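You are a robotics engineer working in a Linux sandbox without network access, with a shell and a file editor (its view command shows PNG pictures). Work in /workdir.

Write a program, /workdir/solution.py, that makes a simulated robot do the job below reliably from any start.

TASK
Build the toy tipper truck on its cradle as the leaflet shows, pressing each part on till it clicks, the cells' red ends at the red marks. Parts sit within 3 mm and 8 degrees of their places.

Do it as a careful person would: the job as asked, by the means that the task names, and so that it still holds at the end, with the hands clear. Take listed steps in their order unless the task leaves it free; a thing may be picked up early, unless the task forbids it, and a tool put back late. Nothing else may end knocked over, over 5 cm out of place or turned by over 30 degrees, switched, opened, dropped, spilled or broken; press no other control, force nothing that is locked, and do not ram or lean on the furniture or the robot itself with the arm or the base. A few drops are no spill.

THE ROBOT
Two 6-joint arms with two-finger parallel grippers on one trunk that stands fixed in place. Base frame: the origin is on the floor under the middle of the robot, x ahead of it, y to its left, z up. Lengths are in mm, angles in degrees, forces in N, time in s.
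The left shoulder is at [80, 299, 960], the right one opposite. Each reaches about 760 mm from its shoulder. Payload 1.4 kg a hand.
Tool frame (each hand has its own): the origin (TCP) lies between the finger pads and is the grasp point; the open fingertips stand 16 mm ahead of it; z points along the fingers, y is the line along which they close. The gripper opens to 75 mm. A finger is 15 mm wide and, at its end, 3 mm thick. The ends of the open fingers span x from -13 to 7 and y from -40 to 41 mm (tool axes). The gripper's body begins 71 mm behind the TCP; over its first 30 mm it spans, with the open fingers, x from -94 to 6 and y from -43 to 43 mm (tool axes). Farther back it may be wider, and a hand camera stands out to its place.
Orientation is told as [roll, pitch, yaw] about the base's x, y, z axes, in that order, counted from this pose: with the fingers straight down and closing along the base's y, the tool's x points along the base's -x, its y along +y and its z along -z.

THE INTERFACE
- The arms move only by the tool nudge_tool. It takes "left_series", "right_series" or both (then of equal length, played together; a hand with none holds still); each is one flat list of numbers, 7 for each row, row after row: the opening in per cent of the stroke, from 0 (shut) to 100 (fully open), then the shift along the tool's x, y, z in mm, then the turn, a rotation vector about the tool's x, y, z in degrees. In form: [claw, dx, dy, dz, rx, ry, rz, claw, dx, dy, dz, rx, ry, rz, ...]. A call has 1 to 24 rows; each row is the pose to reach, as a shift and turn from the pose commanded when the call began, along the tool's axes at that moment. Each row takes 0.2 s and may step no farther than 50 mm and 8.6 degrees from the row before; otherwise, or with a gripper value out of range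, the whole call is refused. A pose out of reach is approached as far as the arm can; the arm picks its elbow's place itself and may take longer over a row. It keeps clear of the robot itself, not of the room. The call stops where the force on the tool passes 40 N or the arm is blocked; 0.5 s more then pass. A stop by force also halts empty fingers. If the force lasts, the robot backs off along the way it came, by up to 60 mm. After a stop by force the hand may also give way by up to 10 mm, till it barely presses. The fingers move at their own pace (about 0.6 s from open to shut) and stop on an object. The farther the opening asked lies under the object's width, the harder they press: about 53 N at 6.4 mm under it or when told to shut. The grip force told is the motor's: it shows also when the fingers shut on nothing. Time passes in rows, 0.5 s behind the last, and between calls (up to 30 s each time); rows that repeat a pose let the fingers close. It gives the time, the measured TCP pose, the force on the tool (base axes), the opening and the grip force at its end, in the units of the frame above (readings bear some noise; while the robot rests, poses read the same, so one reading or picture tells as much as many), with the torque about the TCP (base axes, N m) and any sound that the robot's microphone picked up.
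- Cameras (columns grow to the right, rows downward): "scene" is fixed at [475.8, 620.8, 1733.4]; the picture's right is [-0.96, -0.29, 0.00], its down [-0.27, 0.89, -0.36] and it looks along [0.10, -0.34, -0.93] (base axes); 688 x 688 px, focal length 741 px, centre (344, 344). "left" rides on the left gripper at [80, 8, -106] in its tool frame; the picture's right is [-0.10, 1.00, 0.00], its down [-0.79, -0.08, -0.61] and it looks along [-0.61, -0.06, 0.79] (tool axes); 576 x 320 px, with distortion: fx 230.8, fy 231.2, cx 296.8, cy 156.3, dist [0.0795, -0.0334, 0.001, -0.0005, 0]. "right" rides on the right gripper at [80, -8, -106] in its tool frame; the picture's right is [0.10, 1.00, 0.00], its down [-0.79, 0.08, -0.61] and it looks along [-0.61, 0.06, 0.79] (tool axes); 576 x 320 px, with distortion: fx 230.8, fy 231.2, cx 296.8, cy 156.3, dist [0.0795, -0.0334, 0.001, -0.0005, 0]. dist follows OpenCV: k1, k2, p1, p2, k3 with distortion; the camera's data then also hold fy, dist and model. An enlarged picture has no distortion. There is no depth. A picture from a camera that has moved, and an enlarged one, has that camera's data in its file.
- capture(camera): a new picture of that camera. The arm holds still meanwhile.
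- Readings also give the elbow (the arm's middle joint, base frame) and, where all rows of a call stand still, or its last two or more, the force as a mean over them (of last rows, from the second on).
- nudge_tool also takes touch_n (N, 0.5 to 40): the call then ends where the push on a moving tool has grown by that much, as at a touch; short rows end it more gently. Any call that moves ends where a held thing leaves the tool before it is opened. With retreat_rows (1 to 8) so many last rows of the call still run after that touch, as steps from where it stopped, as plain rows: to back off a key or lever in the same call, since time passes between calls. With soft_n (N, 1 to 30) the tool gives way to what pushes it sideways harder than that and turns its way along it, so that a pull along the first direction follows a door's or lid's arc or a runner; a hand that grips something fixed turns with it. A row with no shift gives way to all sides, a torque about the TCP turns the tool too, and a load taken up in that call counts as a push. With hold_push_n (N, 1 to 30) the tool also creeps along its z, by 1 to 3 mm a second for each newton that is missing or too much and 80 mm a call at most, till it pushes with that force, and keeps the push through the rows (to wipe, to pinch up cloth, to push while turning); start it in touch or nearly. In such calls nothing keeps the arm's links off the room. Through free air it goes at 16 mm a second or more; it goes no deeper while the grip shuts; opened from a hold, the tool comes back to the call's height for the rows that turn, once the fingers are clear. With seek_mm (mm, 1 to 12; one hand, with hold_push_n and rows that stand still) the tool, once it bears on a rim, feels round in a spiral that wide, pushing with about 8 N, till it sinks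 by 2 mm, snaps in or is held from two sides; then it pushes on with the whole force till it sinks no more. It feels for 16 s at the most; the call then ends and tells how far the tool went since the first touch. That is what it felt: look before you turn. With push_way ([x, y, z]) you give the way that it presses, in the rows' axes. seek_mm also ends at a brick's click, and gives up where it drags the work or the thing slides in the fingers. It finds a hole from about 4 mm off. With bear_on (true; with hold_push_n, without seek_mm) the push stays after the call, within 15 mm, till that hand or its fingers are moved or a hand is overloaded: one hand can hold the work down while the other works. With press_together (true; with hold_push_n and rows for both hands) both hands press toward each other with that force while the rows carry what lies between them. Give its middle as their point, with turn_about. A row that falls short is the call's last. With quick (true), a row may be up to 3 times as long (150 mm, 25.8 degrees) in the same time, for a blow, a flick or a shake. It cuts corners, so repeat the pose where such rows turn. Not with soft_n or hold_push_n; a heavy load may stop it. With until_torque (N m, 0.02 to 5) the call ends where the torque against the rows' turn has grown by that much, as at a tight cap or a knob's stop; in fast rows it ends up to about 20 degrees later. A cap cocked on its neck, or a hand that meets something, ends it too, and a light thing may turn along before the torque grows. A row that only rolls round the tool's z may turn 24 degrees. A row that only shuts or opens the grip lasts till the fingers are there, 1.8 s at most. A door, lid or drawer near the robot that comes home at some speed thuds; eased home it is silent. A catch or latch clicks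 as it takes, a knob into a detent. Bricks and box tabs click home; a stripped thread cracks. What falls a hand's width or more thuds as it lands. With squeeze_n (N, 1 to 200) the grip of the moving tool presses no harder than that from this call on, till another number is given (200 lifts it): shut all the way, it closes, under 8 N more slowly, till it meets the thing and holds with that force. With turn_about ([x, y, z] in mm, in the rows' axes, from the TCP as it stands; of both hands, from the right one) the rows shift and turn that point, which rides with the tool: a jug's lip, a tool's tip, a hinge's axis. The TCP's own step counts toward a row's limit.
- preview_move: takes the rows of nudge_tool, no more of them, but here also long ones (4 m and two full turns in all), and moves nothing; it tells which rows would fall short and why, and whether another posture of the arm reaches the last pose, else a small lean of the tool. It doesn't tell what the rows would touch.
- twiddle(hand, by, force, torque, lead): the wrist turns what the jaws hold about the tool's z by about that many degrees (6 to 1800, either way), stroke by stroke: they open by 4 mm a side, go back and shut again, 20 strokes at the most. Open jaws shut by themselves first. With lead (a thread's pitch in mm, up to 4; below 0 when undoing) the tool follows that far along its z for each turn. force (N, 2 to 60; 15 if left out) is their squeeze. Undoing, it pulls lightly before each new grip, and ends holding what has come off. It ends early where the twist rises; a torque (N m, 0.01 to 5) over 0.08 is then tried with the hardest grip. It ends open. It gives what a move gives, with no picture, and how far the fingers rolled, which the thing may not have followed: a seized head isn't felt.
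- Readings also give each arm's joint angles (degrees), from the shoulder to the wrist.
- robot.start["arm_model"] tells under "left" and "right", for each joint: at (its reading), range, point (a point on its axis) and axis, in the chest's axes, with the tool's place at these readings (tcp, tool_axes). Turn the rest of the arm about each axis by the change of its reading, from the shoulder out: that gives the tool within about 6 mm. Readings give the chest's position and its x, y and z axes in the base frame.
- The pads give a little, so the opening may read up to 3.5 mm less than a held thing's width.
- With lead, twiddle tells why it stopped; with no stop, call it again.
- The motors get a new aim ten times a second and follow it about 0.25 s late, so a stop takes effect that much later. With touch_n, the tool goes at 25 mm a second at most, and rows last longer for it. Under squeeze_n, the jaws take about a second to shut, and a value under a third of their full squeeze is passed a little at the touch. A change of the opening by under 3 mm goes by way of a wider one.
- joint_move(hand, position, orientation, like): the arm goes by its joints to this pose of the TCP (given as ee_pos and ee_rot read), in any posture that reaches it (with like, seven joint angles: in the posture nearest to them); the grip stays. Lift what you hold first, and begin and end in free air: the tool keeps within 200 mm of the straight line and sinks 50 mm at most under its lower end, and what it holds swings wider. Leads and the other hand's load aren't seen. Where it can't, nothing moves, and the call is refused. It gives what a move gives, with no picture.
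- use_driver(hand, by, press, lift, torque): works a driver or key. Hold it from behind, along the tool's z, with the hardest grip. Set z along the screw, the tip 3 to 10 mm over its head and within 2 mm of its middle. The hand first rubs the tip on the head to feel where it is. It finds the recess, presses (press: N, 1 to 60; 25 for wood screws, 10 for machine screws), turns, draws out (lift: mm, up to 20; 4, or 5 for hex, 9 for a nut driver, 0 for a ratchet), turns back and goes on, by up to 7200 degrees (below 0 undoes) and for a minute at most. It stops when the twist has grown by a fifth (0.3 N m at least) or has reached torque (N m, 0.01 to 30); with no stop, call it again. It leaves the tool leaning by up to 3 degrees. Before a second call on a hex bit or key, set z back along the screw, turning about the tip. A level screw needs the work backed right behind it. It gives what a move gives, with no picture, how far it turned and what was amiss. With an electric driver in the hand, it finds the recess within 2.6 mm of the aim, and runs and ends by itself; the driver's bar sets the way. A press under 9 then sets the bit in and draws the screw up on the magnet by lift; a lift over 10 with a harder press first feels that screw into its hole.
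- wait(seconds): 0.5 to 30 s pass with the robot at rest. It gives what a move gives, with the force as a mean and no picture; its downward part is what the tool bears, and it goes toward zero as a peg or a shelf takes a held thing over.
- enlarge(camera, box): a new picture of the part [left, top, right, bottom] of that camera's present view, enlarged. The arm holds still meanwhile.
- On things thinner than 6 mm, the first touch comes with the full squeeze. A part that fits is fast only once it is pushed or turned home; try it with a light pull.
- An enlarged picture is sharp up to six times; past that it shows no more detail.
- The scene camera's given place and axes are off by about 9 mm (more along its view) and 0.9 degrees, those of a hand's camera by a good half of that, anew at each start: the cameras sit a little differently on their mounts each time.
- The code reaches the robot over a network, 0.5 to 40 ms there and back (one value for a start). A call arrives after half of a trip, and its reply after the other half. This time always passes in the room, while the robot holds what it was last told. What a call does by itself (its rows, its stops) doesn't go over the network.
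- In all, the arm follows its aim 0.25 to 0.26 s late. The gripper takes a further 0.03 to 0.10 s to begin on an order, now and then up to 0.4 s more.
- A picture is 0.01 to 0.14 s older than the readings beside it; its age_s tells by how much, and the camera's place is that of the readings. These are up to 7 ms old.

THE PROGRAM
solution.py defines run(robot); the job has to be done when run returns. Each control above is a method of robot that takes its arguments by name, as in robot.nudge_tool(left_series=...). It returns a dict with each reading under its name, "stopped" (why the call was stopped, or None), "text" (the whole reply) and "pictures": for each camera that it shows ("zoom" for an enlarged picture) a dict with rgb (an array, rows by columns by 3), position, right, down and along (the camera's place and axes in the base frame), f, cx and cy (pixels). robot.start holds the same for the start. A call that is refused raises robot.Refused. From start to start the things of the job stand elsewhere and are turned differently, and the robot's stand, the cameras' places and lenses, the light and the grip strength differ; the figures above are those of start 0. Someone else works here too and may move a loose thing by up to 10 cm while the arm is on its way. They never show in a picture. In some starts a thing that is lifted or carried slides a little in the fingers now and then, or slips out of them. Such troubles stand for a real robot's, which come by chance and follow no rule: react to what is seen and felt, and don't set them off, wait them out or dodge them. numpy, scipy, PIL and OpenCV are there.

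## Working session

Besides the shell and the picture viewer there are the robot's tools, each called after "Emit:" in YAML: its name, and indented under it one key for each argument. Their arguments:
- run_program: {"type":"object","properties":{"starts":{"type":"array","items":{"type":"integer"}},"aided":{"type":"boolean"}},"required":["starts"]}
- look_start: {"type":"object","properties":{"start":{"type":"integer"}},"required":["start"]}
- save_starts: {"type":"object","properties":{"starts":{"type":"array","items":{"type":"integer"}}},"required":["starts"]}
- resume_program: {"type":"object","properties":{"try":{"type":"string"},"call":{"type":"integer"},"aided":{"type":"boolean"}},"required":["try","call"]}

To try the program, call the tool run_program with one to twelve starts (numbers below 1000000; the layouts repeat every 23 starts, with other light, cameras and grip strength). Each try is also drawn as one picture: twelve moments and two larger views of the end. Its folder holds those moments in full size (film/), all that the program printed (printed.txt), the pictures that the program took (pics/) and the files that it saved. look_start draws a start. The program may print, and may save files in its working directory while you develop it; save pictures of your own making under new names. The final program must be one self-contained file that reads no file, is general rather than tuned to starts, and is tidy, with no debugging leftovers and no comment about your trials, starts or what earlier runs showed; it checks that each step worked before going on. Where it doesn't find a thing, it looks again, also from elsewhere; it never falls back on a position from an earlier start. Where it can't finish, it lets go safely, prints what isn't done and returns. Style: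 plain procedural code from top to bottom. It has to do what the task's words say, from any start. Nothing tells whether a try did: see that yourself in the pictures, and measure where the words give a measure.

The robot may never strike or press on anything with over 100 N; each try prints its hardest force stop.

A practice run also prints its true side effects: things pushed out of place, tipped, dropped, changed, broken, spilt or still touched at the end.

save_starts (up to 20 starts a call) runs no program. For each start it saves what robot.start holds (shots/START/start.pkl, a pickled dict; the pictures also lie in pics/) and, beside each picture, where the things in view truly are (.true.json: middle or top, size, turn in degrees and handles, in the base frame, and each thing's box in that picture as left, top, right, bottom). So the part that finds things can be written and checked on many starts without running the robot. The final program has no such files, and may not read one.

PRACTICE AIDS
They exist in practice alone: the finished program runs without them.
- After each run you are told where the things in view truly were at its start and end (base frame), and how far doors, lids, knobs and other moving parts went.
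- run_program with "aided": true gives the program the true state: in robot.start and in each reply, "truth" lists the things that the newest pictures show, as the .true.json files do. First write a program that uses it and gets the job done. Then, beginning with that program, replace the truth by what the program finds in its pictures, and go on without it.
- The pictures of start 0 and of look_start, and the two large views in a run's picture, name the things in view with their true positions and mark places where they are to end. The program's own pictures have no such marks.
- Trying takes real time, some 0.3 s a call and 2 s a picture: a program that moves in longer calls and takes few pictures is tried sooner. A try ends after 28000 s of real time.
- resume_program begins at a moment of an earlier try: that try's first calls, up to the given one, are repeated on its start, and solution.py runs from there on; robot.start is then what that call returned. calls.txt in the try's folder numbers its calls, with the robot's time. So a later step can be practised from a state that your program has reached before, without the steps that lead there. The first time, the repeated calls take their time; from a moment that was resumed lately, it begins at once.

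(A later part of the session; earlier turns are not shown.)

```bash
cd /workdir; cat src/0_head.py src/1_shapes.py src/2_parts.py
```

```text
"""Builds the toy tipper truck on its cradle, with the arm that is nearer to it.

Lengths are in mm and angles in degrees. Places are told in the cradle's frame: the origin lies on the
table under the cradle's middle, x points to the truck's front, y to the leaflet and z up.
"""
import re
from contextlib import suppress
from itertools import product
from types import SimpleNamespace

import cv2
import numpy as np
from scipy.spatial import ConvexHull, cKDTree
from scipy.spatial.transform import Rotation

# ---------------------------------------------------------------- poses (4 x 4 matrices)


def shift(x=0.0, y=0.0, z=0.0):
    pose = np.eye(4)
    pose[:3, 3] = x, y, z
    return pose


def turn(x=0.0, y=0.0, z=0.0):
    pose = np.eye(4)
    pose[:3, :3] = Rotation.from_euler("xyz", [x, y, z], degrees=True).as_matrix()
    return pose


def from_axes(origin, *axes):
    pose = shift(*origin)
    pose[:3, :3] = Rotation.from_matrix(np.transpose(axes)).as_matrix()
    return pose


def from_six(six):
    """Pose from a shift and a rotation vector."""
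    pose = shift(*six[:3])
    pose[:3, :3] = cv2.Rodrigues(np.radians(np.array(six[3:], float)))[0]
    return pose


def to_six(pose):
    return np.concatenate([pose[..., :3, 3], Rotation.from_matrix(pose[..., :3, :3]).as_rotvec(degrees=True)], -1)


def inv(pose):
    return np.linalg.inv(pose)


def apply(pose, points):
    places = pose[:3, 3] if pose.ndim == 2 else pose[:, None, :3, 3]
    return np.asarray(points, float) @ np.swapaxes(pose[..., :3, :3], -1, -2) + places


def gap(goal, pose):
    """The shift and the turn that take a pose to a goal, along the axes that both are told in."""
    return np.concatenate([(goal - pose)[..., :3, 3], to_six(goal @ inv(pose))[..., 3:]], -1)


def heading(pose):
    return np.degrees(np.arctan2(pose[1, 0], pose[0, 0]))


def wrap(angle, period=360):
    return (angle + period / 2) % period - period / 2


def length(vector):
    return np.linalg.norm(vector, axis=-1)


# ---------------------------------------------------------------- shapes: lists of convex solids


def box(x0, x1, y0, y1, z0, z1, bevel=0.0):
    cuts = bevel * (1 - np.eye(3)) if bevel else np.zeros((1, 3))
    return np.array([(x, y, z) for a, b, c in cuts for x in (x0 + a, x1 - a)
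                     for y in (y0 + b, y1 - b) for z in (z0 + c, z1 - c)], float)


def prism(axis, a0, a1, outline):
    """An outline in the two other coordinates, drawn out along an axis."""
    return np.array([np.insert(np.array(p, float), axis, a) for a in (a0, a1) for p in outline])


def round_bar(axis, centre, *rings):
    """A solid of revolution; each ring is (place along the axis, radius)."""
    angles = np.arange(20) * np.pi / 10
    circle = np.c_[np.cos(angles), np.sin(angles)] * 1.008
    return np.vstack([np.insert(centre + r * circle, axis, a, 1) for a, r in rings])


def mirrored(*solids, by=(1, -1, 1)):
    return list(solids) + [s * by for s in solids]


def shape(solids):
    """Edges with the normals of their two faces, and the bounding planes of each solid."""
    ends, normals, planes, first = [], [], [], 0
    for points in solids:
        hull = ConvexHull(points)
        for face, neighbours in enumerate(hull.neighbors):
            for corner, other in enumerate(neighbours):
                pair = hull.equations[[face, other], :3]
                if face < other and pair[0] @ pair[1] < 0.9999:
                    ends.append(np.delete(hull.simplices[face], corner) + first)
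                    normals.append(pair)
        planes.append(np.unique(hull.equations.round(4), axis=0))
        first += len(points)
    return SimpleNamespace(solids=solids, corners=np.vstack(solids), ends=np.array(ends),
                           normals=np.array(normals), planes=planes)


def skin(solids, spacing):
    """Points about that far apart on the surfaces of solids."""
    points = []
    for solid in solids:
        for corners in solid[ConvexHull(solid).simplices]:
            steps = int(1.5 * length(corners - np.roll(corners, 1, 0)).max() / spacing) + 1
            a, b = np.triu_indices(steps + 1)
            points.append(np.c_[a, b - a, steps - b] @ corners / steps)
    points = np.vstack(list(solids) + points)
    return points[np.unique((points // spacing).astype(int), axis=0, return_index=True)[1]]


def distance(points, form, most):
    """How far points lie outside a shape (below 0: inside), told up to a greatest distance."""
    result = np.full(points.shape[:-1], float(most))
    near = ((points > form.corners.min(0) - most) & (points < form.corners.max(0) + most)).all(-1)
    points, least = points[near], result[near]
    for solid, planes in zip(form.solids, form.planes):
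        outside = length(np.maximum(solid.min(0) - points, points - solid.max(0)).clip(0))
        some = np.flatnonzero(outside <= least.clip(0))
        apart = (points[some] @ planes[:, :3].T + planes[:, 3]).max(1)
        least[some] = np.minimum(least[some], np.where(apart > 0, np.maximum(apart, outside[some]), apart))
    result[near] = least
    return result


def edge_points(form, eye, spacing):
    """Points on the creases and outlines that face the eye, and the directions of their edges."""
    a, b = form.corners[form.ends.T]
    front = np.einsum("eki,ei->ek", form.normals, eye - a) > 0
    crease = np.einsum("ei,ei->e", form.normals[:, 0], form.normals[:, 1]) < 0.9
    shown = np.flatnonzero((front[:, 0] != front[:, 1]) | (crease & front[:, 0]))
    span = length(np.cross(b - a, eye - a)) / length(eye - (a + b) / 2) ** 2
    count = np.minimum(span[shown] / spacing + shown * 0.618 % 1, 200).astype(int)
    edges = np.repeat(shown, count)
    order = np.arange(len(edges)) - np.repeat(np.cumsum(count) - count, count)
    along = (b - a)[edges]
    return a[edges] + along * ((order + 0.5) / np.repeat(count, count))[:, None], along / length(along)[:, None]


def hidden(points, eye, form):
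    """Which points a shape hides from the eye, all in the shape's frame."""
    result = np.zeros(len(points), bool)
    rays = eye - points
    for solid, planes in zip(form.solids, form.planes):
        middle = solid.mean(0)
        near = length(np.cross(rays, middle - points)) < length(solid - middle).max() * length(rays)
        near = np.flatnonzero(near & ~result)
        depth = points[near] @ planes[:, :3].T + planes[:, 3] + 0.08
        rate = rays[near] @ planes[:, :3].T
        cross = -depth / np.where(abs(rate) < 1e-9, 1e-9, rate)
        enter = np.where(rate <= -1e-9, cross, 0).max(1, initial=0)
        leave = np.where(rate > -1e-9, cross, 1).min(1, initial=1)
        result[near] = enter < leave
    return result


# ---------------------------------------------------------------- the things of the job


def cradle_solids():
    end_lip = prism(1, -20, 20, [(90.6, 40), (90.6, 43.6), (92.5, 45.8), (97.4, 45.8), (97.4, 40)])
    side_lip = prism(0, -30.1, 30.1, [(28.1, 39.2), (28.1, 44.2), (29.6, 46.9), (33.2, 46.9), (33.2, 39.2)])
    block = box(-97.4, 97.4, -26, 26, -2, 40, 1)
    block[:, 2] = block[:, 2].clip(0)
    return ([block] + mirrored(end_lip, box(97.4, 119, -11.9, 11.9, 0, 2.8), by=(-1, 1, 1))
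            + mirrored(side_lip, box(-30.1, 30.1, 25, 33.2, 0, 39.2)))


def bay_solids():
    """One half of the battery bay: an end wall with its red mark and contacts, a plus sign and ribs."""
    ribs = [prism(0, 15, 21.1, [(10.6 + s * 4.3, 3), (10.6 + s * 4.3, 9.8), (10.6 + s * 9.4, 15), (10.6 + s * 9.4, 3)])
            for s in (1, -1)]
    return [box(26, 29, -19.7, 19.7, 3, 20.8), box(25.9, 29.1, -17.6, -3.6, 20.8, 21.4),
            box(6, 13, -11.3, -9.9, 8.9, 9.1), box(8.8, 10.2, -14.1, -7.1, 8.9, 9.1)
            ] + mirrored(box(25.7, 26, 6.5, 14.7, 11.8, 20.1), *ribs)


def chassis_solids():
    def wall(x0, x1, notch0, notch1):
        return prism(1, 24, 27, [(x0, 3), (x0, 18 - 4 * notch0), (x0 + 2.5 * notch0, 18),
                                 (x1 - 2.5 * notch1, 18), (x1, 18 - 4 * notch1), (x1, 3)])

    def post(x, y, top):
        return [round_bar(2, (x, y), (3, 3.65), (top, 3.65)),
                round_bar(2, (x, y), (top, 2.2), (top + 4.8, 2.2), (top + 6, 1))]

    def guide(x0, x1, y):
        return prism(0, x0, x1, [(y, 3), (y, 8), (y + 2, 11), (y + 2.5, 11), (y + 2.5, 3)])

    solids = [box(-90, 90, -26.8, 26.8, 0, 3), box(90, 96.1, -29, 29, 7, 16, 1)]
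    solids += mirrored(box(87, 90, -24, 24, 3, 18), by=(-1, 1, 1))
    solids += mirrored(wall(-90, -64, 0, 1), wall(-60, -44, 1, 0), wall(42, 58, 0, 1), wall(62, 90, 1, 0),
                       box(-44, 42, 24, 27, 3, 11.8), box(-64, -60, 24, 27, 3, 8.2), box(58, 62, 24, 27, 3, 8.2),
                       guide(52, 57, 15.5), guide(63, 68, 15.5), guide(-74.3, -67, 13.7), guide(-57.2, -52, 13.7),
                       box(-11, 31.8, 6.9, 14.3, 3, 8.9), *post(-23, 19, 28))
    solids += post(-82, 0, 28) + post(46, 0, 18) + post(80, 0, 18)
    return solids + [solid + [10.5, 0, 0] for solid in mirrored(*bay_solids(), by=(-1, -1, 1))]


def axle_solids():
    return [box(-7.9, 7.9, -15, 15, 0, 14, 1.2), round_bar(1, (0, 7), (-38.6, 1.45), (38.6, 1.45))]


def gearbox_solids():
    motor = round_bar(0, (0, 13.5), (10, 9.2), (35, 9.2))
    motor[:, 2] = motor[:, 2].clip(6.6, 20.4)
    return [box(-13, 10, -13, 13, 0, 23.2, 1.2), box(10, 24.2, -10.8, 10.8, 0, 2.8), motor,
            round_bar(1, (0, 7), (-13.3, 4.1), (13.3, 4.1)), round_bar(1, (0, 7), (-38.6, 1.45), (38.6, 1.45))]


def cell_solids():
    return [round_bar(0, (0, 0), (x0, r), (x1, r)) for x0, x1, r in ((-25, 12, 6.96), (12, 23.4, 6.96), (23.4, 25, 2.45))]


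def cover_solids():
    tongue = prism(0, -25, 25, [(21.2, 17.4), (21.2, 0), (21.7, 0), (23.5, 3), (23.5, 17.4)])
    return [box(-29, 29, -27, 27, 17.4, 19.7)] + mirrored(box(-29, 29, 23.5, 27, 4.8, 17.4), tongue)


def wheel_solids():
    """The hole is in the face toward +y; the other face shows a rim and a hub."""
    return [round_bar(1, (0, 0), (-y0, r), (y1, r))
            for y0, y1, r in ((7.87, 7.87, 21.8), (7.97, 7.97, 12.92), (8.1, 0, 11), (8.2, 0, 4.3), (0, 8.1, 2.7))]


def cab_solids():
    body = prism(1, -26, 26, [(-24, 6.1), (-24, 49.9), (15.2, 49.9), (23, 25.8), (23, 6.1)])
    window = prism(1, 26, 26.2, [(-17, 29.1), (-17, 44.9), (12, 44.9), (17, 29.1)])
    windscreen = prism(1, -22, 22, [(22, 28.8), (16.5, 45.8), (16.7, 45.8), (22.2, 28.8)])
    peg = round_bar(2, (-5, 0), (49.9, 2.4), (54.8, 2.4), (55.8, 1.4))
    return [body, peg, windscreen, box(23, 23.3, -11, 11, 9.8, 21.8)] + mirrored(window, box(-24, 23, 23.5, 26, 0, 6.1))


def bed_solids():
    side = prism(1, 25.9, 29, [(-60.8, 6.6), (-60.8, 26), (43, 41.8), (60.8, 41.8), (60.8, 6.6)])
    sockets = [round_bar(2, place, (0, 4.3), (6.8, 4.3)) for place in ((-52, 0), (7, -19), (7, 19))]
    return [box(-58.1, 58.1, -25.9, 25.9, 6.8, 9.4), box(58.1, 61, -28.8, 28.8, 6.6, 41.8),
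            box(-61, -58.1, -28.8, 28.8, 6.6, 26)] + mirrored(side, box(52, 55, 14, 22, 0, 6.8)) + sockets


def beacon_solids():
    """The thin disc stands for the hole underneath."""
    return [round_bar(2, (0, 0), (0.1, 8), (11.8, 8), (15.8, 6.5)), round_bar(2, (0, 0), (0, 2.7), (1, 2.7))]


def finger_solids(width):
    tip = [(6.5, -0.1, 16), (6.5, 2.9, 16), (-6.5, -0.1, 14.5), (-6.5, 2.4, 14.5)]
    knee = [(6.9, 0.8, -11.3), (6.9, 7.45, -11.3), (-29.1, 0.8, -11.3), (-29.1, 3.8, -11.3)]
    root = [(7, 3.15, -49.2), (7, 23.25, -49.2), (-62.3, 3.15, -49.2), (-62.3, 6.2, -49.2)]
    return mirrored(*(np.array(ring) + [0, width / 2, 0] for ring in (tip + knee, knee + root)))


def carriage_solids(width):
    return mirrored(box(-65, 7.5, width / 2 + 2, width / 2 + 27, -70, -49))


def kind(solids, spots, rest=0.0, period=360):
    """spots: coloured points, the first one over the origin. rest: the origin's height as the thing
    lies ready. period: the turn about z after which it looks the same."""
    form = shape(solids)
    low, high = form.corners.min(0), form.corners.max(0)
    return SimpleNamespace(form=form, skin=skin(solids, 5), spots=spots, rest=rest, period=period,
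                           low=low, high=high, middle=(low + high) / 2)


def patch(colour, xs, ys, *zs):
    return [(colour, (x, y, z)) for x in xs for y in ys for z in zs]


KINDS = dict(
    cradle=kind(cradle_solids(), patch("cream", (0, -85, 85), (0, -18, 18), 40), period=180),
    chassis=kind(chassis_solids(), patch("dark", (0, -78, -45, 70), (0, -16, 16), 10)
                 + patch("light", (93,), (-22, -8, 8, 22), 16)),
    axle=kind(axle_solids(), patch("light", (0, -4, 4), (0, -10, 10), 14), period=180),
    gearbox=kind(gearbox_solids(), patch("dark", (0, -7), (0, -7, 7), 23) + patch("light", (16, 22), (-2, 2), 20)),
    cell=kind(cell_solids(), patch("green", (0, -10, -18), (0,), 4) + patch("red", (17, 20), (0,), 4), rest=12.5),
    cover=kind(cover_solids(), patch("white", (0, -23, 23), (0, -21, 21), 20), period=180),
    wheel=kind(wheel_solids(), patch("black", (0,), (0, -3, 3), 21) + patch("black", (-14, 14), (-3, 3), 16)
               + patch("yellow", (-6, 6), (-8, 8), -3, 3), rest=27.5),
    cab=kind(cab_solids(), patch("yellow", (0, -18, 10), (0, -20, 20), 50) + patch("dark", (20,), (-12, 0, 12), 38)
             + patch("yellow", (-24,), (-12, 0, 12), 38)),
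    bed=kind(bed_solids(), patch("red", (0, -50, 50), (0, -20, 20), 22)),
    beacon=kind(beacon_solids(), patch("orange", (0, -4, 4), (0, -4, 4), 12), period=1),
    holder=kind([box(-48, 48, -32, 32, 0, 5.5)], []),
)
PARTS = ["chassis", "axle", "gearbox"] + 2 * ["cell"] + ["cover"] + 4 * ["wheel"] + ["cab", "bed", "beacon"]

# How things may come to lie when they fall, as turns about x and y, and the axes that the round ones have.
UPRIGHT = (0, 0)
LIES = dict(axle=[(0, 90)], gearbox=[(0, -90), (0, 180)], cover=[(0, 90), (90, 0), (0, 180)],
            wheel=[(90, 0), (-90, 0)], cab=[(0, -90), (0, 99), (90, 0), (-90, 0), (0, 180)],
            bed=[(0, 90), (90, 0), (-90, 0), (0, 171)], beacon=[(0, 90), (0, 180)])
AXES = dict(cell=0, wheel=1, beacon=2)

# Where they can be held however they lie: the axis that the fingers close along, the width and the place.
HANDLES = dict(chassis=[(1, 54, (0, 0, 8))], axle=[(1, 30, (0, 0, 7))], cell=[(1, 14, (0, 0, 0))],
               gearbox=[(1, 26, (-1, 0, 8)), (1, 26, (-1, 0, 15))],
               wheel=[(0, 44, (0, y, 0)) for y in (0, -5, 5, -9, 9)] + [(1, 16, (0, 0, 12))],
               cover=[(1, 54, (0, 0, 11)), (0, 58, (0, 0, 17))], cab=[(1, 52, (-2, 0, 28)), (0, 47, (0, 0, 18))],
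               bed=[(1, 58, (20, 0, 20)), (0, 3, (59.5, 0, 36))], beacon=[(1, 16, (0, 0, 7))])

# Ranges of hue, saturation and value, in pictures that are balanced to give the cradle its own colour.
CRADLE_COLOUR = np.array([220, 215, 160])
COLOURS = dict(cream=(25, 95, 0.1, 0.6, 0.4, 1), yellow=(32, 62, 0.45, 1, 0.25, 1), orange=(8, 38, 0.5, 1, 0.35, 1),
               red=(-25, 14, 0.4, 1, 0.2, 1), green=(95, 175, 0.25, 1, 0.12, 1), white=(-60, 300, 0, 0.25, 0.55, 1),
               light=(-60, 300, 0, 0.26, 0.48, 1), dark=(-60, 300, 0, 0.15, 0, 0.45), black=(-60, 300, 0, 0.2, 0, 0.28))


def lying(name, lie):
    """The pose of a thing that lies in this way on the table, with its middle over the origin."""
    pose = turn(*lie) @ shift(*-KINDS[name].middle)
    return shift(z=-apply(pose, KINDS[name].form.corners)[:, 2].min()) @ pose


def lie_of(thing):
    return max([UPRIGHT] + LIES.get(thing.name, []), key=lambda lie: turn(*lie)[2, :3] @ thing.pose[2, :3])


def better_lies(name, lie):
    """The ways to lie that are nearer to upright than this one, the nearest first."""
    return [other for other in [UPRIGHT] + LIES.get(name, []) if turn(*other)[2, 2] > turn(*lie)[2, 2] + 0.5]


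def fallen(name):
    """A kind with spots that tell it however it lies: some that show its colours, and some that show a change."""
    result = SimpleNamespace(**vars(KINDS[name]))
    some = result.middle + 0.8 * (np.random.default_rng(0).permutation(result.skin)[:40] - result.middle)
    colours = " ".join(sorted({colour for colour, _ in result.spots}))
    result.spots = [(colours, spot) for spot in [result.middle, *some]]
    if name == "cell":
        result.spots = 5 * KINDS[name].spots
    if name == "gearbox":
        result.spots += 5 * (patch("light", (16, 22), (-2, 2), 20) + patch("dark", (16, 22), (-2, 2), 1.4))
    if name == "wheel":
        result.spots = [(colour, spot) for colour, radius in (("black", 18), ("yellow", 8))
                        for spot in round_bar(1, (0, 0), (-7, radius), (7, radius))[::2]]
    result.spots = result.spots + [("change", spot) for spot in some]
    return result


def on_end(name, pose):
    """Whether it is a round thing whose axis stands upright."""
    return name in AXES and abs(pose[2, AXES[name]]) > 0.97


def spun(name, angle):
    """A turn about a round thing's own axis."""
    return from_six(angle * np.eye(6)[3 + AXES.get(name, 0)])


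def freedom(name, shifts, turns):
    """A spread along and about a thing's own axes; a round one's spin can't be seen."""
    return [shifts] * 3 + [turns * (axis != AXES.get(name)) for axis in range(3)]
```

```bash
cd /workdir; cat src/3_see.py
```

```text
# ---------------------------------------------------------------- fitting shapes to pictures

BINS = 12


def find_edges(rgb):
    """Sub-pixel edge points of a picture, the angles of their normals and their strengths."""
    image = cv2.GaussianBlur(rgb.astype(np.float32), (0, 0), 1.0)
    gx, gy = (cv2.Sobel(image, -1, dx, 1 - dx) / 8 for dx in (1, 0))
    xx, xy, yy = (cv2.GaussianBlur(m.mean(2), (0, 0), 0.6) for m in (gx * gx, gx * gy, gy * gy))
    angle = np.arctan2(2 * xy, xx - yy) / 2
    strength = np.sqrt(np.hypot(xx - yy, 2 * xy))
    floor = np.maximum(2.2 * np.percentile(strength, 40), 0.5 + 0.007 * image.mean(2))
    rows, cols = np.indices(strength.shape, np.float32)
    nx, ny = np.cos(angle), np.sin(angle)
    ahead, behind = (cv2.remap(strength, cols + s * nx, rows + s * ny, cv2.INTER_LINEAR) for s in (1, -1))
    ridge = (strength > floor) & (strength > ahead) & (strength >= behind)
    ridge[:2] = ridge[-2:] = ridge[:, :2] = ridge[:, -2:] = False
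    off = (ahead - behind)[ridge] / (2 * (2 * strength - ahead - behind)[ridge])
    places = np.c_[cols[ridge] + off * nx[ridge], rows[ridge] + off * ny[ridge]] + 0.5
    return places, angle[ridge], (strength / floor)[ridge]


def edge_keys(pixels, angles):
    return np.c_[pixels, 4 * np.cos(2 * angles), 4 * np.sin(2 * angles)]


def set_edges(view, places, angles, strengths):
    view.places, view.angles, view.strengths = places, angles, strengths
    view.tree = cKDTree(edge_keys(places, angles))


def make_view(picture, balance=1):
    view = SimpleNamespace(rgb=picture["rgb"], size=np.array(picture["rgb"].shape[1::-1]), f=picture["f"],
                           centre=np.array([picture["cx"], picture["cy"]]),
                           pose=from_axes(*(picture[k] for k in ("position", "right", "down", "along"))),
                           balance=balance, blockers=[], maps={})
    set_edges(view, *find_edges(view.rgb))
    return view


def without_seams(view):
    """A copy of a view without the edges of thin lines that have the same colour on both sides."""
    view, image = SimpleNamespace(**{**vars(view), "maps": {}}), cv2.GaussianBlur(np.float32(view.rgb), (0, 0), 1.2)
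    across = 5 * np.c_[np.cos(view.angles), np.sin(view.angles)]
    one, other = (image[cells_of(view, view.places + side * across)] for side in (1, -1))
    keep = abs(one - other).max(1) > 4 + 0.08 * np.maximum(one, other).max(1)
    set_edges(view, view.places[keep], view.angles[keep], view.strengths[keep])
    return view


def project(view, points):
    local = apply(inv(view.pose), points)
    return view.centre + view.f * local[..., :2] / np.maximum(local[..., 2:], 1)


def cells_of(view, pixels):
    """Rows and columns of pixels; those outside the picture fall on its rim."""
    return tuple(pixels[..., k].clip(0, view.size[k] - 1).astype(int) for k in (1, 0))


def colour_map(view, colour):
    """Which pixels show a colour, or any of several."""
    if colour not in view.maps:
        balanced = (view.rgb / 255 * view.balance).clip(0, 1).astype(np.float32)
        hsv = cv2.cvtColor(cv2.GaussianBlur(balanced, (0, 0), 0.8), cv2.COLOR_RGB2HSV)
        hsv[..., 0] = (hsv[..., 0] + 60) % 360 - 60
        hsv[..., 1] *= np.minimum(hsv[..., 2] / 0.33, 1)
        mask = np.any([((hsv >= COLOURS[one][::2]) & (hsv <= np.add(COLOURS[one][1::2], 0.001))).all(2)
                       for one in colour.split()], 0)
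        mask[[0, -1]] = mask[:, [0, -1]] = False
        view.maps[colour] = mask
    return view.maps[colour]


def shows(view, colour, points):
    return colour_map(view, colour)[cells_of(view, project(view, points))]


def edge_map(view, width):
    """For each direction, how much nearer each pixel is to such an edge than its surroundings are."""
    if width not in view.maps:
        layers = []
        for k in range(BINS):
            near = abs(wrap(view.angles - k * np.pi / BINS, np.pi)) < 0.27
            layer = 0
            for least in (1, 3):
                free = np.ones(view.rgb.shape[:2], np.uint8)
                free[cells_of(view, view.places[near & (view.strengths > least)])] = 0
                distance = np.minimum(cv2.distanceTransform(free, cv2.DIST_L2, 3), 10 * width)
                layer = layer + np.exp(-0.5 * (distance / width) ** 2) / 2
            layer -= 0.7 * cv2.blur(layer, (int(8 * width) + 9,) * 2)
            layer[[0, -1]] = layer[:, [0, -1]] = 0
            layers.append(layer)
        view.maps[width] = np.array(layers)
    return view.maps[width]


def in_sight(view, points, blockers):
    """The numbers of the points that lie in the picture and behind none of the blockers."""
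    pixels = project(view, points)
    keep = np.flatnonzero(((pixels > 3) & (pixels < view.size - 3)).all(1))
    for form, place in blockers:
        keep = keep[~hidden(apply(inv(place), points[keep]), apply(inv(place), view.pose[:3, 3]), form)]
    return keep


def visible_edges(form, pose, view):
    """Points about 4 pixels apart on the edges that a view shows, and their directions (shape's frame)."""
    points, along = edge_points(form, apply(inv(pose), view.pose[:3, 3]), 4 / view.f)
    keep = in_sight(view, apply(pose, points), view.blockers + [(form, pose)])
    return points[keep], along[keep]


def image_edges(view, points, along):
    """Pixels of edge points and the angles of their edges' normals in the picture."""
    pixels = project(view, points)
    tangent = project(view, points + 0.1 * along) - pixels
    return pixels, np.arctan2(tangent[..., 0], -tangent[..., 1])


def match_edges(view, pixels, angles):
    """For each edge point: its normal, the miss along it to the nearest like edge of the picture, and how
    far off that edge is. An edge of the picture counts only for the nearest of two that run side by side."""
    normals = np.c_[np.cos(angles), np.sin(angles)]
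    keys = edge_keys(pixels, angles)
    apart, index = view.tree.query(keys)
    miss = ((view.places[index] - pixels) * normals).sum(1)
    hits = pixels + normals * miss[:, None]
    rivals = cKDTree(keys).query(edge_keys(hits, angles), k=4)[1].clip(0, len(keys) - 1)
    offset = hits[:, None] - pixels[rivals]
    across = abs((offset * normals[rivals]).sum(2))
    beside = (length(offset) ** 2 - across ** 2 < 7) & (abs(np.cos(angles[rivals] - angles[:, None])) > 0.95)
    taken = (beside & (across + 0.3 < abs(miss)[:, None])).any(1)
    return normals, miss, np.where(taken, 99, apart)


def pixel_rates(view, place, state, points):
    pixels = project(view, apply(place(state), points))
    return np.stack([(project(view, apply(place(state + 0.01 * e), points)) - pixels) / 0.01
                     for e in np.eye(len(state))], -1)


def direction_bins(angles):
    return np.rint(angles * BINS / np.pi).astype(int) % BINS


def search(place, count, sights):
    """The best states of a swarm that narrows down on maps of the pictures' edges."""
    rng, start, seen = np.random.default_rng(0), np.zeros(count), []
    pose = place(start)
    for form, view in sights:
        points, along = visible_edges(form, pose, view)
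        some = rng.permutation(len(points))[:350]
        pixels, angles = image_edges(view, apply(pose, points[some]), along[some] @ pose[:3, :3].T)
        seen.append((view, pixels, pixel_rates(view, place, start, points[some]), direction_bins(angles)))
    rates = np.vstack([s[2] for s in seen]).reshape(-1, count)
    if len(rates) < 20:
        return []
    sensitivity = rates.T @ rates / len(rates)
    swarm = rng.normal(size=(3000, count)) * 1.2
    for width in [w for w in (8, 5, 3) if w ** 2 < np.trace(sensitivity)] + [2, 1.3]:
        score = -1.5 * (swarm ** 2).sum(1)
        for view, pixels, rate, bins in seen:
            moved = pixels + (swarm @ rate.reshape(-1, count).T).reshape(len(swarm), -1, 2)
            score += edge_map(view, width)[(bins, *cells_of(view, moved))].sum(1)
        best = swarm[np.argsort(-score)[:100]]
        spread = np.linalg.cholesky(np.linalg.inv(sensitivity / (0.5 * width) ** 2 + 4 * np.eye(count)))
        swarm = np.vstack([best, np.repeat(best, 12, 0) + rng.normal(size=(1200, count)) @ spread.T])
    chosen = []
    for state in best:
        if all((state - other) @ sensitivity @ (state - other) > 4 for other in chosen):
            chosen.append(state)
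    return chosen[:3]


def refine(place, state, sights):
    """Least squares on the distances to the pictures' edges."""
    for widths in ((2.5, 2, 1.5, 1.2), (1.2, 1, 0.8, 0.8, 0.8)):
        seen = [(view, *visible_edges(form, place(state), view)) for form, view in sights]
        for width in widths:
            information, pull, found, pose = np.eye(len(state)), -state, np.zeros(0), place(state)
            for view, points, along in (s for s in seen if len(s[1]) > 4):
                pixels, angles = image_edges(view, apply(pose, points), along @ pose[:3, :3].T)
                normals, miss, apart = match_edges(view, pixels, angles)
                rates = np.einsum("ni,nik->nk", normals, pixel_rates(view, place, state, points))
                scale = view.f / length(apply(pose, points) - view.pose[:3, 3])
                width_here = width * np.maximum(1, 0.4 * scale)
                fits = (apart < 2 + 2 * width_here) / (1 + (miss / width_here) ** 2) ** 2
                weight = fits / (0.6 + (0.6 * scale) ** 2)
                information += (rates.T * weight) @ rates
                pull = pull + rates.T @ (weight * miss)
                found = np.r_[found, fits * (apart < 2 + width_here)]
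            state = state + np.linalg.solve(information, pull)
    return SimpleNamespace(pose=place(state), state=state, information=information, count=len(found),
                           share=(found.sum() - 0.5 * state @ state) / max(len(found), 30))


def fit(sights, pose, spread, pivot=None):
    """Fit one pose to pairs of a shape and a view. spread: how far it may be off along and about the pivot's axes,
    as six figures or as the columns of a matrix. The result's share tells how much of its edges is there."""
    pivot = pose if pivot is None else pivot
    axes = spread if np.ndim(spread) == 2 else np.diag(spread)[:, np.array(spread) > 0]
    rest = inv(pivot) @ pose

    def place(state):
        return pivot @ from_six(axes @ state) @ rest

    starts = [np.zeros(axes.shape[1])] + search(place, axes.shape[1], sights)
    return max((refine(place, state, sights) for state in starts), key=lambda result: result.share)


def facing_spots(view, sort, pose):
    """The colours and places (in its frame) of those spots of a thing that it doesn't hide from the view."""
    colours, spots = (np.array(column) for column in zip(*sort.spots))
    eye = apply(inv(pose), view.pose[:3, 3])
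    facing = ~hidden(spots + 6 * eye / length(eye), eye, sort.form)
    facing[0] |= not facing.any()
    return colours[facing], spots[facing]


def colour_share(view, sort, pose):
    """How many of a thing's coloured spots show, less how much of its main colour lies all round it."""
    colours, spots = facing_spots(view, sort, pose)
    spots = apply(pose, spots)
    shown = [shows(view, colours[k], spots[k]) for k in in_sight(view, spots, view.blockers)]
    outline = cv2.convexHull(project(view, apply(pose, sort.form.corners)).astype(np.float32))[:, 0]
    outward = outline - outline.mean(0)
    around = outline + outward / length(outward)[:, None] * 5 * view.f / length((pose - view.pose)[:3, 3])
    main_colour = colour_map(view, sort.spots[0][0])
    return np.sum(shown) / max(len(shown), 1) - 0.5 * main_colour[cells_of(view, around)].mean()


def detect(view, sort, candidates, count, least=0.62):
    """The likeliest poses of a sort of thing by colours and edges. candidates: turns, each with places to try."""
    scores, poses = [], []
    for turned, places in (candidate for candidate in candidates if len(candidate[1])):
        spots = zip(*facing_spots(view, sort, shift(*places.mean(0)) @ turned))
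        shown = np.mean([shows(view, colour, places + apply(turned, spot)) for colour, spot in spots], 0)
        places, shown = places[shown > least], shown[shown > least]
        if not len(places):
            continue
        eye = apply(inv(shift(*places.mean(0)) @ turned), view.pose[:3, 3])
        points, along = edge_points(sort.form, eye, 1.5 / length(eye))
        some = np.random.default_rng(0).permutation(len(points))[:250]
        some = some[~hidden(points[some], eye, sort.form)][:90]
        pixels, angles = image_edges(view, places[:, None] + apply(turned, points[some]), along[some] @ turned[:3, :3].T)
        near = edge_map(view, max(2, round(1.8 * view.f / length(eye))))
        score = near[(direction_bins(angles), *cells_of(view, pixels))].mean(1) + 0.7 * shown
        scores += list(np.sort(score)[-60:])
        poses += [shift(*place) @ turned for place in places[np.argsort(score)[-60:]]]
    poses, chosen = np.reshape(poses, (-1, 4, 4))[np.argsort(scores)[::-1]], []
    while len(poses) and len(chosen) < count:
        chosen.append(poses[0])
        apart = length(apply(poses - poses[0], [sort.middle])[:, 0])
        poses = poses[(apart > 14) | (length(gap(poses, poses[0])[:, 3:]) > 50)]
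    return chosen


def detect_upright(view, name, places, count):
    """The likeliest poses of a kind of thing that stands upright near any of these places, with their scores."""
    sort = KINDS[name]
    places = places[shows(view, sort.spots[0][0], places + sort.spots[0][1])]
    poses = detect(view, sort, [(turn(z=angle), places) for angle in np.arange(0, sort.period, 7.5)], 5 + 2 * count)
    fits = [fit([(sort.form, view)], pose, (3, 3, 0, 0, 0, 5 * (sort.period > 1))) for pose in poses]
    return best_apart([(f.share + colour_share(view, sort, f.pose), f.pose) for f in fits])[:count]


def best_apart(results, least=13):
    """Scored poses from the best down, without those that lie at the place of a better one."""
    chosen = []
    for score, pose in sorted(results, key=lambda result: -result[0]):
        if all(length((pose - other)[:2, 3]) >= least for _, other in chosen):
            chosen.append((score, pose))
    return chosen
```

```bash
cd /workdir; cat src/4_arm.py src/5_look.py
```

```text
# ---------------------------------------------------------------- the arm

JOINTS = [0, 1, 3, 4, 5, 6]
STIFFNESS = np.array([80, 80, 80, 10, 10, 10])  # N m for each radian
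SLIDING = np.array([0.2, 0.95, 0.7, 0.55, 0.33, 0.3])  # how far friction holds a moving joint behind its command
STICKING = np.array([0.3, 1.2, 1.25, 0.9, 0.5, 0.45])  # and a resting one
STROKE = 75
BENT = 32  # with the elbow straighter than this, the arm moves coarsely and its readings mislead
DOWN = np.array([0.0, 0, -1])


class Trouble(Exception):
    """A step went otherwise than it should."""


def make_arm(start, side):
    model = start["arm_model"][side]
    chest = np.subtract(start[side + "_ee_pos"], model["tcp"])
    points, axes = np.array(model["point"])[JOINTS] + chest, np.array(model["axis"])[JOINTS]
    axes /= length(axes)[:, None]
    twists = np.zeros((6, 4, 4))
    twists[:, :3, :3], twists[:, :3, 3] = np.cross(np.eye(3), axes[:, None]), np.cross(points, axes)
    return SimpleNamespace(points=points, axes=axes, twists=twists, at=np.array(model["at"])[JOINTS],
                           limits=np.array(model["range"])[JOINTS].T,
                           tool=from_axes(model["tcp"] + chest, *model["tool_axes"]))


def use_arm(job, side):
    """Work with this arm from now on. How its camera sits on the hand is taken from the start's readings."""
    job.side, job.arm = side, make_arm(job.robot.start, side)
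    take_readings(job, job.robot.start)
    job.eye = inv(forward(job.arm, job.joints)[0]) @ make_view(job.robot.start["pictures"][side]).pose
    job.command = job.joints


def shoulder(job):
    return apply(job.base, job.arm.points[0])


def bearing(job, place):
    """The direction from the shoulder to a place."""
    x, y, _ = place - shoulder(job)
    return np.degrees(np.arctan2(y, x))


def forward(arm, joints):
    """Tool poses in the base frame for joint angles, and how the tool shifts and turns with each joint."""
    angles = np.radians(joints - arm.at)[..., None, None]
    links = np.eye(4) + np.sin(angles) * arm.twists + (1 - np.cos(angles)) * (arm.twists @ arm.twists)
    for k in range(1, 6):
        links[..., k, :, :] = links[..., k - 1, :, :] @ links[..., k, :, :]
    poses = links[..., 5, :, :] @ arm.tool
    axes, points = ((links[..., :3, :3] @ v[..., None])[..., 0] for v in (arm.axes, arm.points))
    levers = poses[..., None, :3, 3] - points - links[..., :3, 3]
    return poses, np.swapaxes(np.concatenate([np.radians(np.cross(axes, levers)), axes], -1), -1, -2)


def solve(arm, goals, joints):
    """Joint angles for tool poses in the base frame, and how far they keep from the joints' ends."""
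    weights = np.array([1, 1, 1, 3, 3, 3])
    joints = np.broadcast_to(joints, goals.shape[:-2] + (6,))
    for _ in range(22):
        poses, rates = forward(arm, joints)
        miss, rates = gap(goals, poses) * weights, rates * weights[:, None]
        if length(miss).max() < 0.01:
            break
        across = np.swapaxes(rates, -1, -2)
        step = np.linalg.solve(across @ rates + 0.02 * np.eye(6), across @ miss[..., None])[..., 0]
        joints = joints + step * np.minimum(1, 30 / abs(step).max(-1, keepdims=True).clip(1e-9))
        joints[..., 2], joints[..., 5] = joints[..., 2].clip(18), wrap(joints[..., 5])
    room = np.minimum(joints - arm.limits[0] - [0, 0, 20, 0, 8, 0], arm.limits[1] - [0, 0, 0, 0, 8, 0] - joints)
    return joints, np.where(length(miss) < 0.1, room.min(-1), -99)


def tool_pose(job, joints=None, errors=None):
    """Where the tool truly is. errors: of the six joint readings, of the base's pose and of the tool's."""
    errors = job.errors if errors is None else errors
    read = forward(job.arm, (job.joints if joints is None else joints) + errors[:6])[0]
    return from_six(errors[6:12]) @ job.base @ read @ from_six(errors[12:])


def reach(job, goals, near=None):
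    """The joint readings at which the tool truly has these poses, and the room left in the joints."""
    goals = inv(from_six(job.errors[6:12]) @ job.base) @ goals @ inv(from_six(job.errors[12:]))
    if near is None:
        near = np.tile([0.0, 40, 70, 40, 90, 0], goals.shape[:-2] + (1,))
        outward = goals[..., :3, 3] - 150 * goals[..., :3, 2] - job.arm.points[0]
        near[..., 0] = job.arm.axes[0, 2] * np.degrees(np.arctan2(outward[..., 1], outward[..., 0]))
    joints, room = solve(job.arm, goals, near)
    return joints - job.errors[:6], room


def joints_for(job, goal, near=None):
    joints, room = reach(job, goal, near)
    if room < -3.5:
        raise Trouble("the hand can't reach there")
    return joints


def take_readings(job, reply):
    told = {key[len(job.side) + 1:]: value for key, value in reply.items() if key.startswith(job.side + "_")}
    read = shift(*told["ee_pos"]) @ turn(*told["ee_rot"]) @ turn(y=180)
    joints = np.array(told["joint angles"])[JOINTS]
    job.joints = solve(job.arm, read, joints)[0] if abs(joints[2] - 14) > 8 else joints
    job.width, job.reply = told["width"], reply


def send(job, commands, touching=False, **options):
    """Play joint commands as rows, with more rows put in where the steps are long."""
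    rows = []
    for last, command in zip([job.command] + list(commands), commands):
        step = to_six(inv(forward(job.arm, last)[0]) @ forward(job.arm, command)[0])
        count = int(max(length(step[:3]) / 35, length(step[3:]) / 6.5, abs(command - last).max() / 6)) + 1
        rows += list(np.linspace(last, command, count + 1)[1:].clip(job.arm.limits[0] + 1, job.arm.limits[1] - 1))
    for first in range(0, len(rows), 20):
        part = np.array(rows[first:first + 20])
        steps = to_six(inv(forward(job.arm, job.command)[0]) @ forward(job.arm, part)[0])
        series = np.c_[np.full(len(part), np.clip(100 * job.opening / STROKE, 0, 100)), steps]
        take_readings(job, job.robot.nudge_tool(**{job.side + "_series": series.ravel().tolist()}, **options))
        job.command = part[-1]
        check_reply(job, touching)


def listen(job, reply):
    """Keep track of whether the part in work has clicked home, and of whether it came off again."""
    for sound in re.findall(r"\b(snap|pop)\b", reply["text"]):
        job.clicked = sound == "snap"


def check_reply(job, touching=False):
    """A lost part is trouble, and so is a stop, unless the hand was meant to touch something."""
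    listen(job, job.reply)
    if job.reply["stopped"]:
        job.command = job.joints
    if job.held and ("left the tool" in str(job.reply["stopped"]) or job.width < job.held_width / 3):
        thing, job.held = job.held, None
        thing.pose, thing.lost = tool_pose(job) @ job.in_hand, True
        raise Trouble(f"the {thing.name} left the fingers")
    if job.reply["stopped"] and not touching:
        raise Trouble(job.reply["stopped"])


def jump(job, joints):
    """Go to joint angles through free air. Afterwards the commanded pose is known exactly."""
    pose = forward(job.arm, joints)[0] @ turn(y=180)
    angles = Rotation.from_matrix(pose[:3, :3]).as_euler("xyz", degrees=True)
    try:
        take_readings(job, job.robot.joint_move(hand=job.side, position=pose[:3, 3].tolist(),
                                                orientation=angles.tolist(), like=np.insert(joints, 2, 0).tolist()))
    except job.robot.Refused:
        return send(job, [joints])
    job.command = joints
    check_reply(job)


def leads(job, path):
    """How far the commands must run ahead of a path for the joints to follow it in spite of friction."""
    lead, result = (job.command - job.joints).clip(-STICKING, STICKING), []
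    turned = job.joints
    for joints in path:
        moving = abs(joints - turned) > 0.04
        lead = np.where(moving, np.sign(joints - turned) * SLIDING, lead)
        turned = np.where(moving, joints, turned)
        result.append(lead)
    return np.array(result)


def follow(job, path, **options):
    send(job, path + leads(job, path), **options)


def line(job, start, goal, near, step):
    """Joint angles along the straight way from one tool pose to another, as far as it lies within easy reach."""
    way = to_six(inv(start) @ goal)
    count = int(max(length(way[:3]), 4 * length(way[3:])) / step) + 1
    joints, room = reach(job, np.array([start @ from_six(way * (k + 1) / count) for k in range(count)]), near)
    if room[-1] < -3.5:
        raise Trouble("the hand can't reach there")
    return joints[(room >= -3.5) & (joints[:, 2] >= min(joints[-1, 2] - 2, BENT))]


def glide(job, goal):
    follow(job, line(job, tool_pose(job), goal, job.joints, 10))


def settle(job, goal, way, across, along):
    """Come to a pose along a way, anew and with a corrected lead till it is met that well across and along it.
    Joints that would stick take a run-up first. Gives the lead of the commands over the joints."""
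    path = line(job, shift(*-way * [12, 12, 26]) @ goal, goal, job.joints, 7)
    motion = path[-1] - path[0]
    sense = np.where(abs(motion) > 0.1, np.sign(motion), 1)
    run_up = path[0] - sense * (2.4 * STICKING - abs(motion)).clip(0)
    lead = 0.8 * SLIDING * sense
    for gain, leeway in ((0.6, 1), (0.4, 1.2), (0.3, 1.4), (0.3, 1.8), (0.3, 2.2), (0, 1)):
        send(job, np.vstack([path[0], run_up, run_up, path[0], path]) + lead)
        miss = gap(goal, tool_pose(job))[:3]
        if length(np.cross(miss, way)) < across * leeway and abs(miss @ way) < along * leeway:
            break
        lead = lead + gain * (path[-1] - job.joints).clip(-STICKING, STICKING)
    return lead


def jaws(job, opening, **options):
    job.opening = opening
    send(job, [job.command], **options)


def push_lead(job, joints, force):
    """How far the commands must run ahead of the soft joints for the tool to push with a force."""
    rates = np.degrees(forward(job.arm, joints)[1][:3]) / 1000
    return np.degrees(rates.T @ job.base[:3, :3].T @ force / STIFFNESS)


# ---------------------------------------------------------------- looking

BODY = box(-94, 8, -65, 65, -120, -60)


def joined(things):
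    return shape([apply(thing.pose, solid) for thing in things for solid in KINDS[thing.name].form.solids])


def middle_of(thing):
    return apply(thing.pose, KINDS[thing.name].middle)


def truck(job):
    return [thing for thing in job.things if thing.fitted]


def hand_shape(width):
    return shape(finger_solids(width) + carriage_solids(width) + [BODY])


def look(job, points, camera=None):
    """An enlarged picture (by the hand's camera, unless another is named) that takes in these points."""
    camera = camera or job.side
    lens, tool = job.robot.start["pictures"][camera], tool_pose(job)
    pose, least = (job.scene, 0.2) if camera == "scene" else (tool @ job.eye, 0.3)
    size = np.array(lens["rgb"].shape[1::-1])
    local = apply(inv(pose), points)
    pixels = ([lens["cx"], lens["cy"]] + 1.03 * lens["f"] * local[:, :2] / local[:, 2:].clip(20)).clip(0, size)
    half = size * np.clip(((np.ptp(pixels, axis=0) + 30) / size).max(), least, 1) / 2
    middle = ((pixels.min(0) + pixels.max(0)) / 2).clip(half, size - half)
    frame = np.r_[middle - half, middle + half].round().astype(int).tolist()
    reply = job.robot.enlarge(camera=camera, box=frame)
    listen(job, reply)
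    view = make_view(reply["pictures"]["zoom"], job.balance[camera])
    view.pose = pose
    if job.held:
        job.held.pose = tool @ job.in_hand
    view.hand = (hand_shape(job.width), tool)
    return block(job, view, [])


def block(job, view, leave_out):
    """The view with the hand and all things but these as what may hide something."""
    view.blockers = [view.hand] + [(KINDS[thing.name].form, thing.pose) for thing in others(job, *leave_out)]
    return view


def others(job, *things):
    return [thing for thing in job.things if not thing.lost and all(thing is not t for t in things)]


def calibrate_eye(job):
    """Find how the camera sits on the hand from how the fingers show in it."""
    sights = []
    for opening in (STROKE, 45, 22):
        jaws(job, opening)
        view = look(job, apply(tool_pose(job), box(-10, 10, -opening / 2 - 8, opening / 2 + 8, -25, 22)))
        view.pose, view.blockers = job.eye, []
        sights.append((shape(finger_solids(job.width)), view))
    result = fit(sights, np.eye(4), (7, 5, 7, 0.4, 0.4, 0.4))
    if result.share > 0.3:
        job.eye = inv(result.pose) @ job.eye
    return result.share > 0.3


def first_doubt(job):
    """The covariance of the arm's errors before any look. Those of the joints turn the hand by some degrees,
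    but leave the fingertips nearly in place."""
    spread = np.diag([1.2, 2.2, 2.2, 2.8, 2, 3, 15, 15, 18, 0.3, 0.3, 1.2, 2, 2, 2, 0.5, 0.5, 0.5])
    spread[6:9, :6] = -job.base[:3, :3] @ forward(job.arm, job.joints)[1][:3] @ spread[:6, :6]
    return spread @ spread.T


def locate_hand(job, view):
    """Correct the arm's errors by how the cradle and the truck show in a view (a Kalman step).
    Where they don't show well within the expected spread, a wider one is tried."""
    tool = tool_pose(job)
    job.doubt += np.diag(np.r_[np.full(6, 0.1), np.zeros(12)] ** 2)
    rates = np.transpose([gap(tool, tool_pose(job, errors=job.errors + 0.01 * e)) / 0.01 for e in np.eye(18)])
    spread = np.linalg.cholesky(rates @ job.doubt @ rates.T)
    sights, pivot = [(joined(truck(job)), block(job, view, truck(job)))], shift(*tool[:3, 3])
    result, scale = fit(sights, np.eye(4), spread, pivot), 1
    if result.share < 0.42:
        wider = fit(sights, np.eye(4), 3 * spread, pivot)
        result, scale = (wider, 3) if wider.share > max(result.share + 0.08, 0.3) else (result, 1)
    if result.share < 0.22:
        return False
    gain = job.doubt @ rates.T @ inv(spread).T
    job.errors = job.errors + scale * gain @ result.state
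    job.doubt -= gain @ (np.eye(6) - scale ** 2 * inv(result.information)) @ gain.T
    view.pose, view.hand = tool_pose(job) @ job.eye, (view.hand[0], tool_pose(job))
    if job.held:
        job.held.pose[:] = tool_pose(job) @ job.in_hand
    return True


def corners(things, margin=0):
    """The corners of boxes round things."""
    return np.vstack([apply(t.pose, box(*np.c_[KINDS[t.name].low - margin, KINDS[t.name].high + margin].ravel()))
                      for t in things])


def locate_truck(job, view):
    """Correct the arm's errors, and follow the truck through the play that it has in the cradle."""
    if not locate_hand(job, view):
        raise Trouble("the truck doesn't show as it should")
    parts = truck(job)[1:]
    if parts:
        result = fit([(joined(parts), block(job, view, parts))], np.eye(4), (0.5, 0.5, 0, 0, 0, 0.3), parts[0].pose)
        for part in parts:
            part.pose[:] = result.pose @ part.pose


def locate(job, view, thing, spread, pivot=None, pose=None):
    view = block(job, without_seams(view) if thing.name == "bed" else view, [thing])
    return fit([(KINDS[thing.name].form, view)], thing.pose if pose is None else pose, spread, pivot)


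def locate_held(job, view):
    """Find how the held thing lies between the fingers, unless the truck hides it. It may have slid or turned."""
    if len(visible_edges(KINDS[job.held.name].form, job.held.pose, block(job, view, [job.held]))[0]) < 35:
        return
    pads = tool_pose(job) @ shift(z=8)
    askew = 10 if job.held.name == "beacon" else 1.5
    kept, slid = (locate(job, view, job.held, spread, pads)
                  for spread in ((0.6, 0.4, 0.6, 0.5, 0.8, 0.5), (4, 0.8, 4, askew, 9, askew)))
    margin = 0.6 * kept.share if job.held.name == "axle" else 0.08  # its bevels fit in more than one way
    result = slid if slid.share > kept.share + margin else kept
    if result.share < 0.22:
        result = locate(job, view, job.held, (8, 1, 8, askew, 20, askew), pads)
    if result.share < 0.22:
        raise Trouble(f"the {job.held.name} doesn't show in the fingers")
    job.held.pose[:] = result.pose
    job.in_hand = inv(tool_pose(job)) @ result.pose


def right_way_round(view, pose):
    """A wheel's pose, turned round if need be: its hole is darker than the face round it, its hub is lighter.
    One that hangs level at the height of the rods sits on a rod, with its hole inward."""
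    if abs(pose[2, 3] - 50) < 8 and abs(pose[2, 1]) < 0.3:
        return pose if pose[1, 1] * pose[1, 3] < 0 else pose @ turn(z=180)
    side = np.sign(apply(inv(pose), view.pose[:3, 3])[1])
    if not len(in_sight(view, apply(pose, [(0, 8 * side, 0)]), view.blockers)):
        return pose
    rings = (round_bar(1, (0, 0), *((8 * side, r) for r in radii)) for radii in ((0, 0.6, 1.2), (5, 7, 9, 10.5)))
    middle, face = (np.percentile(view.rgb[cells_of(view, project(view, apply(pose, ring)))][:, :2].mean(1), 15)
                    for ring in rings)
    return pose if (middle < 0.95 * face) == (side > 0) else pose @ turn(z=180)
```

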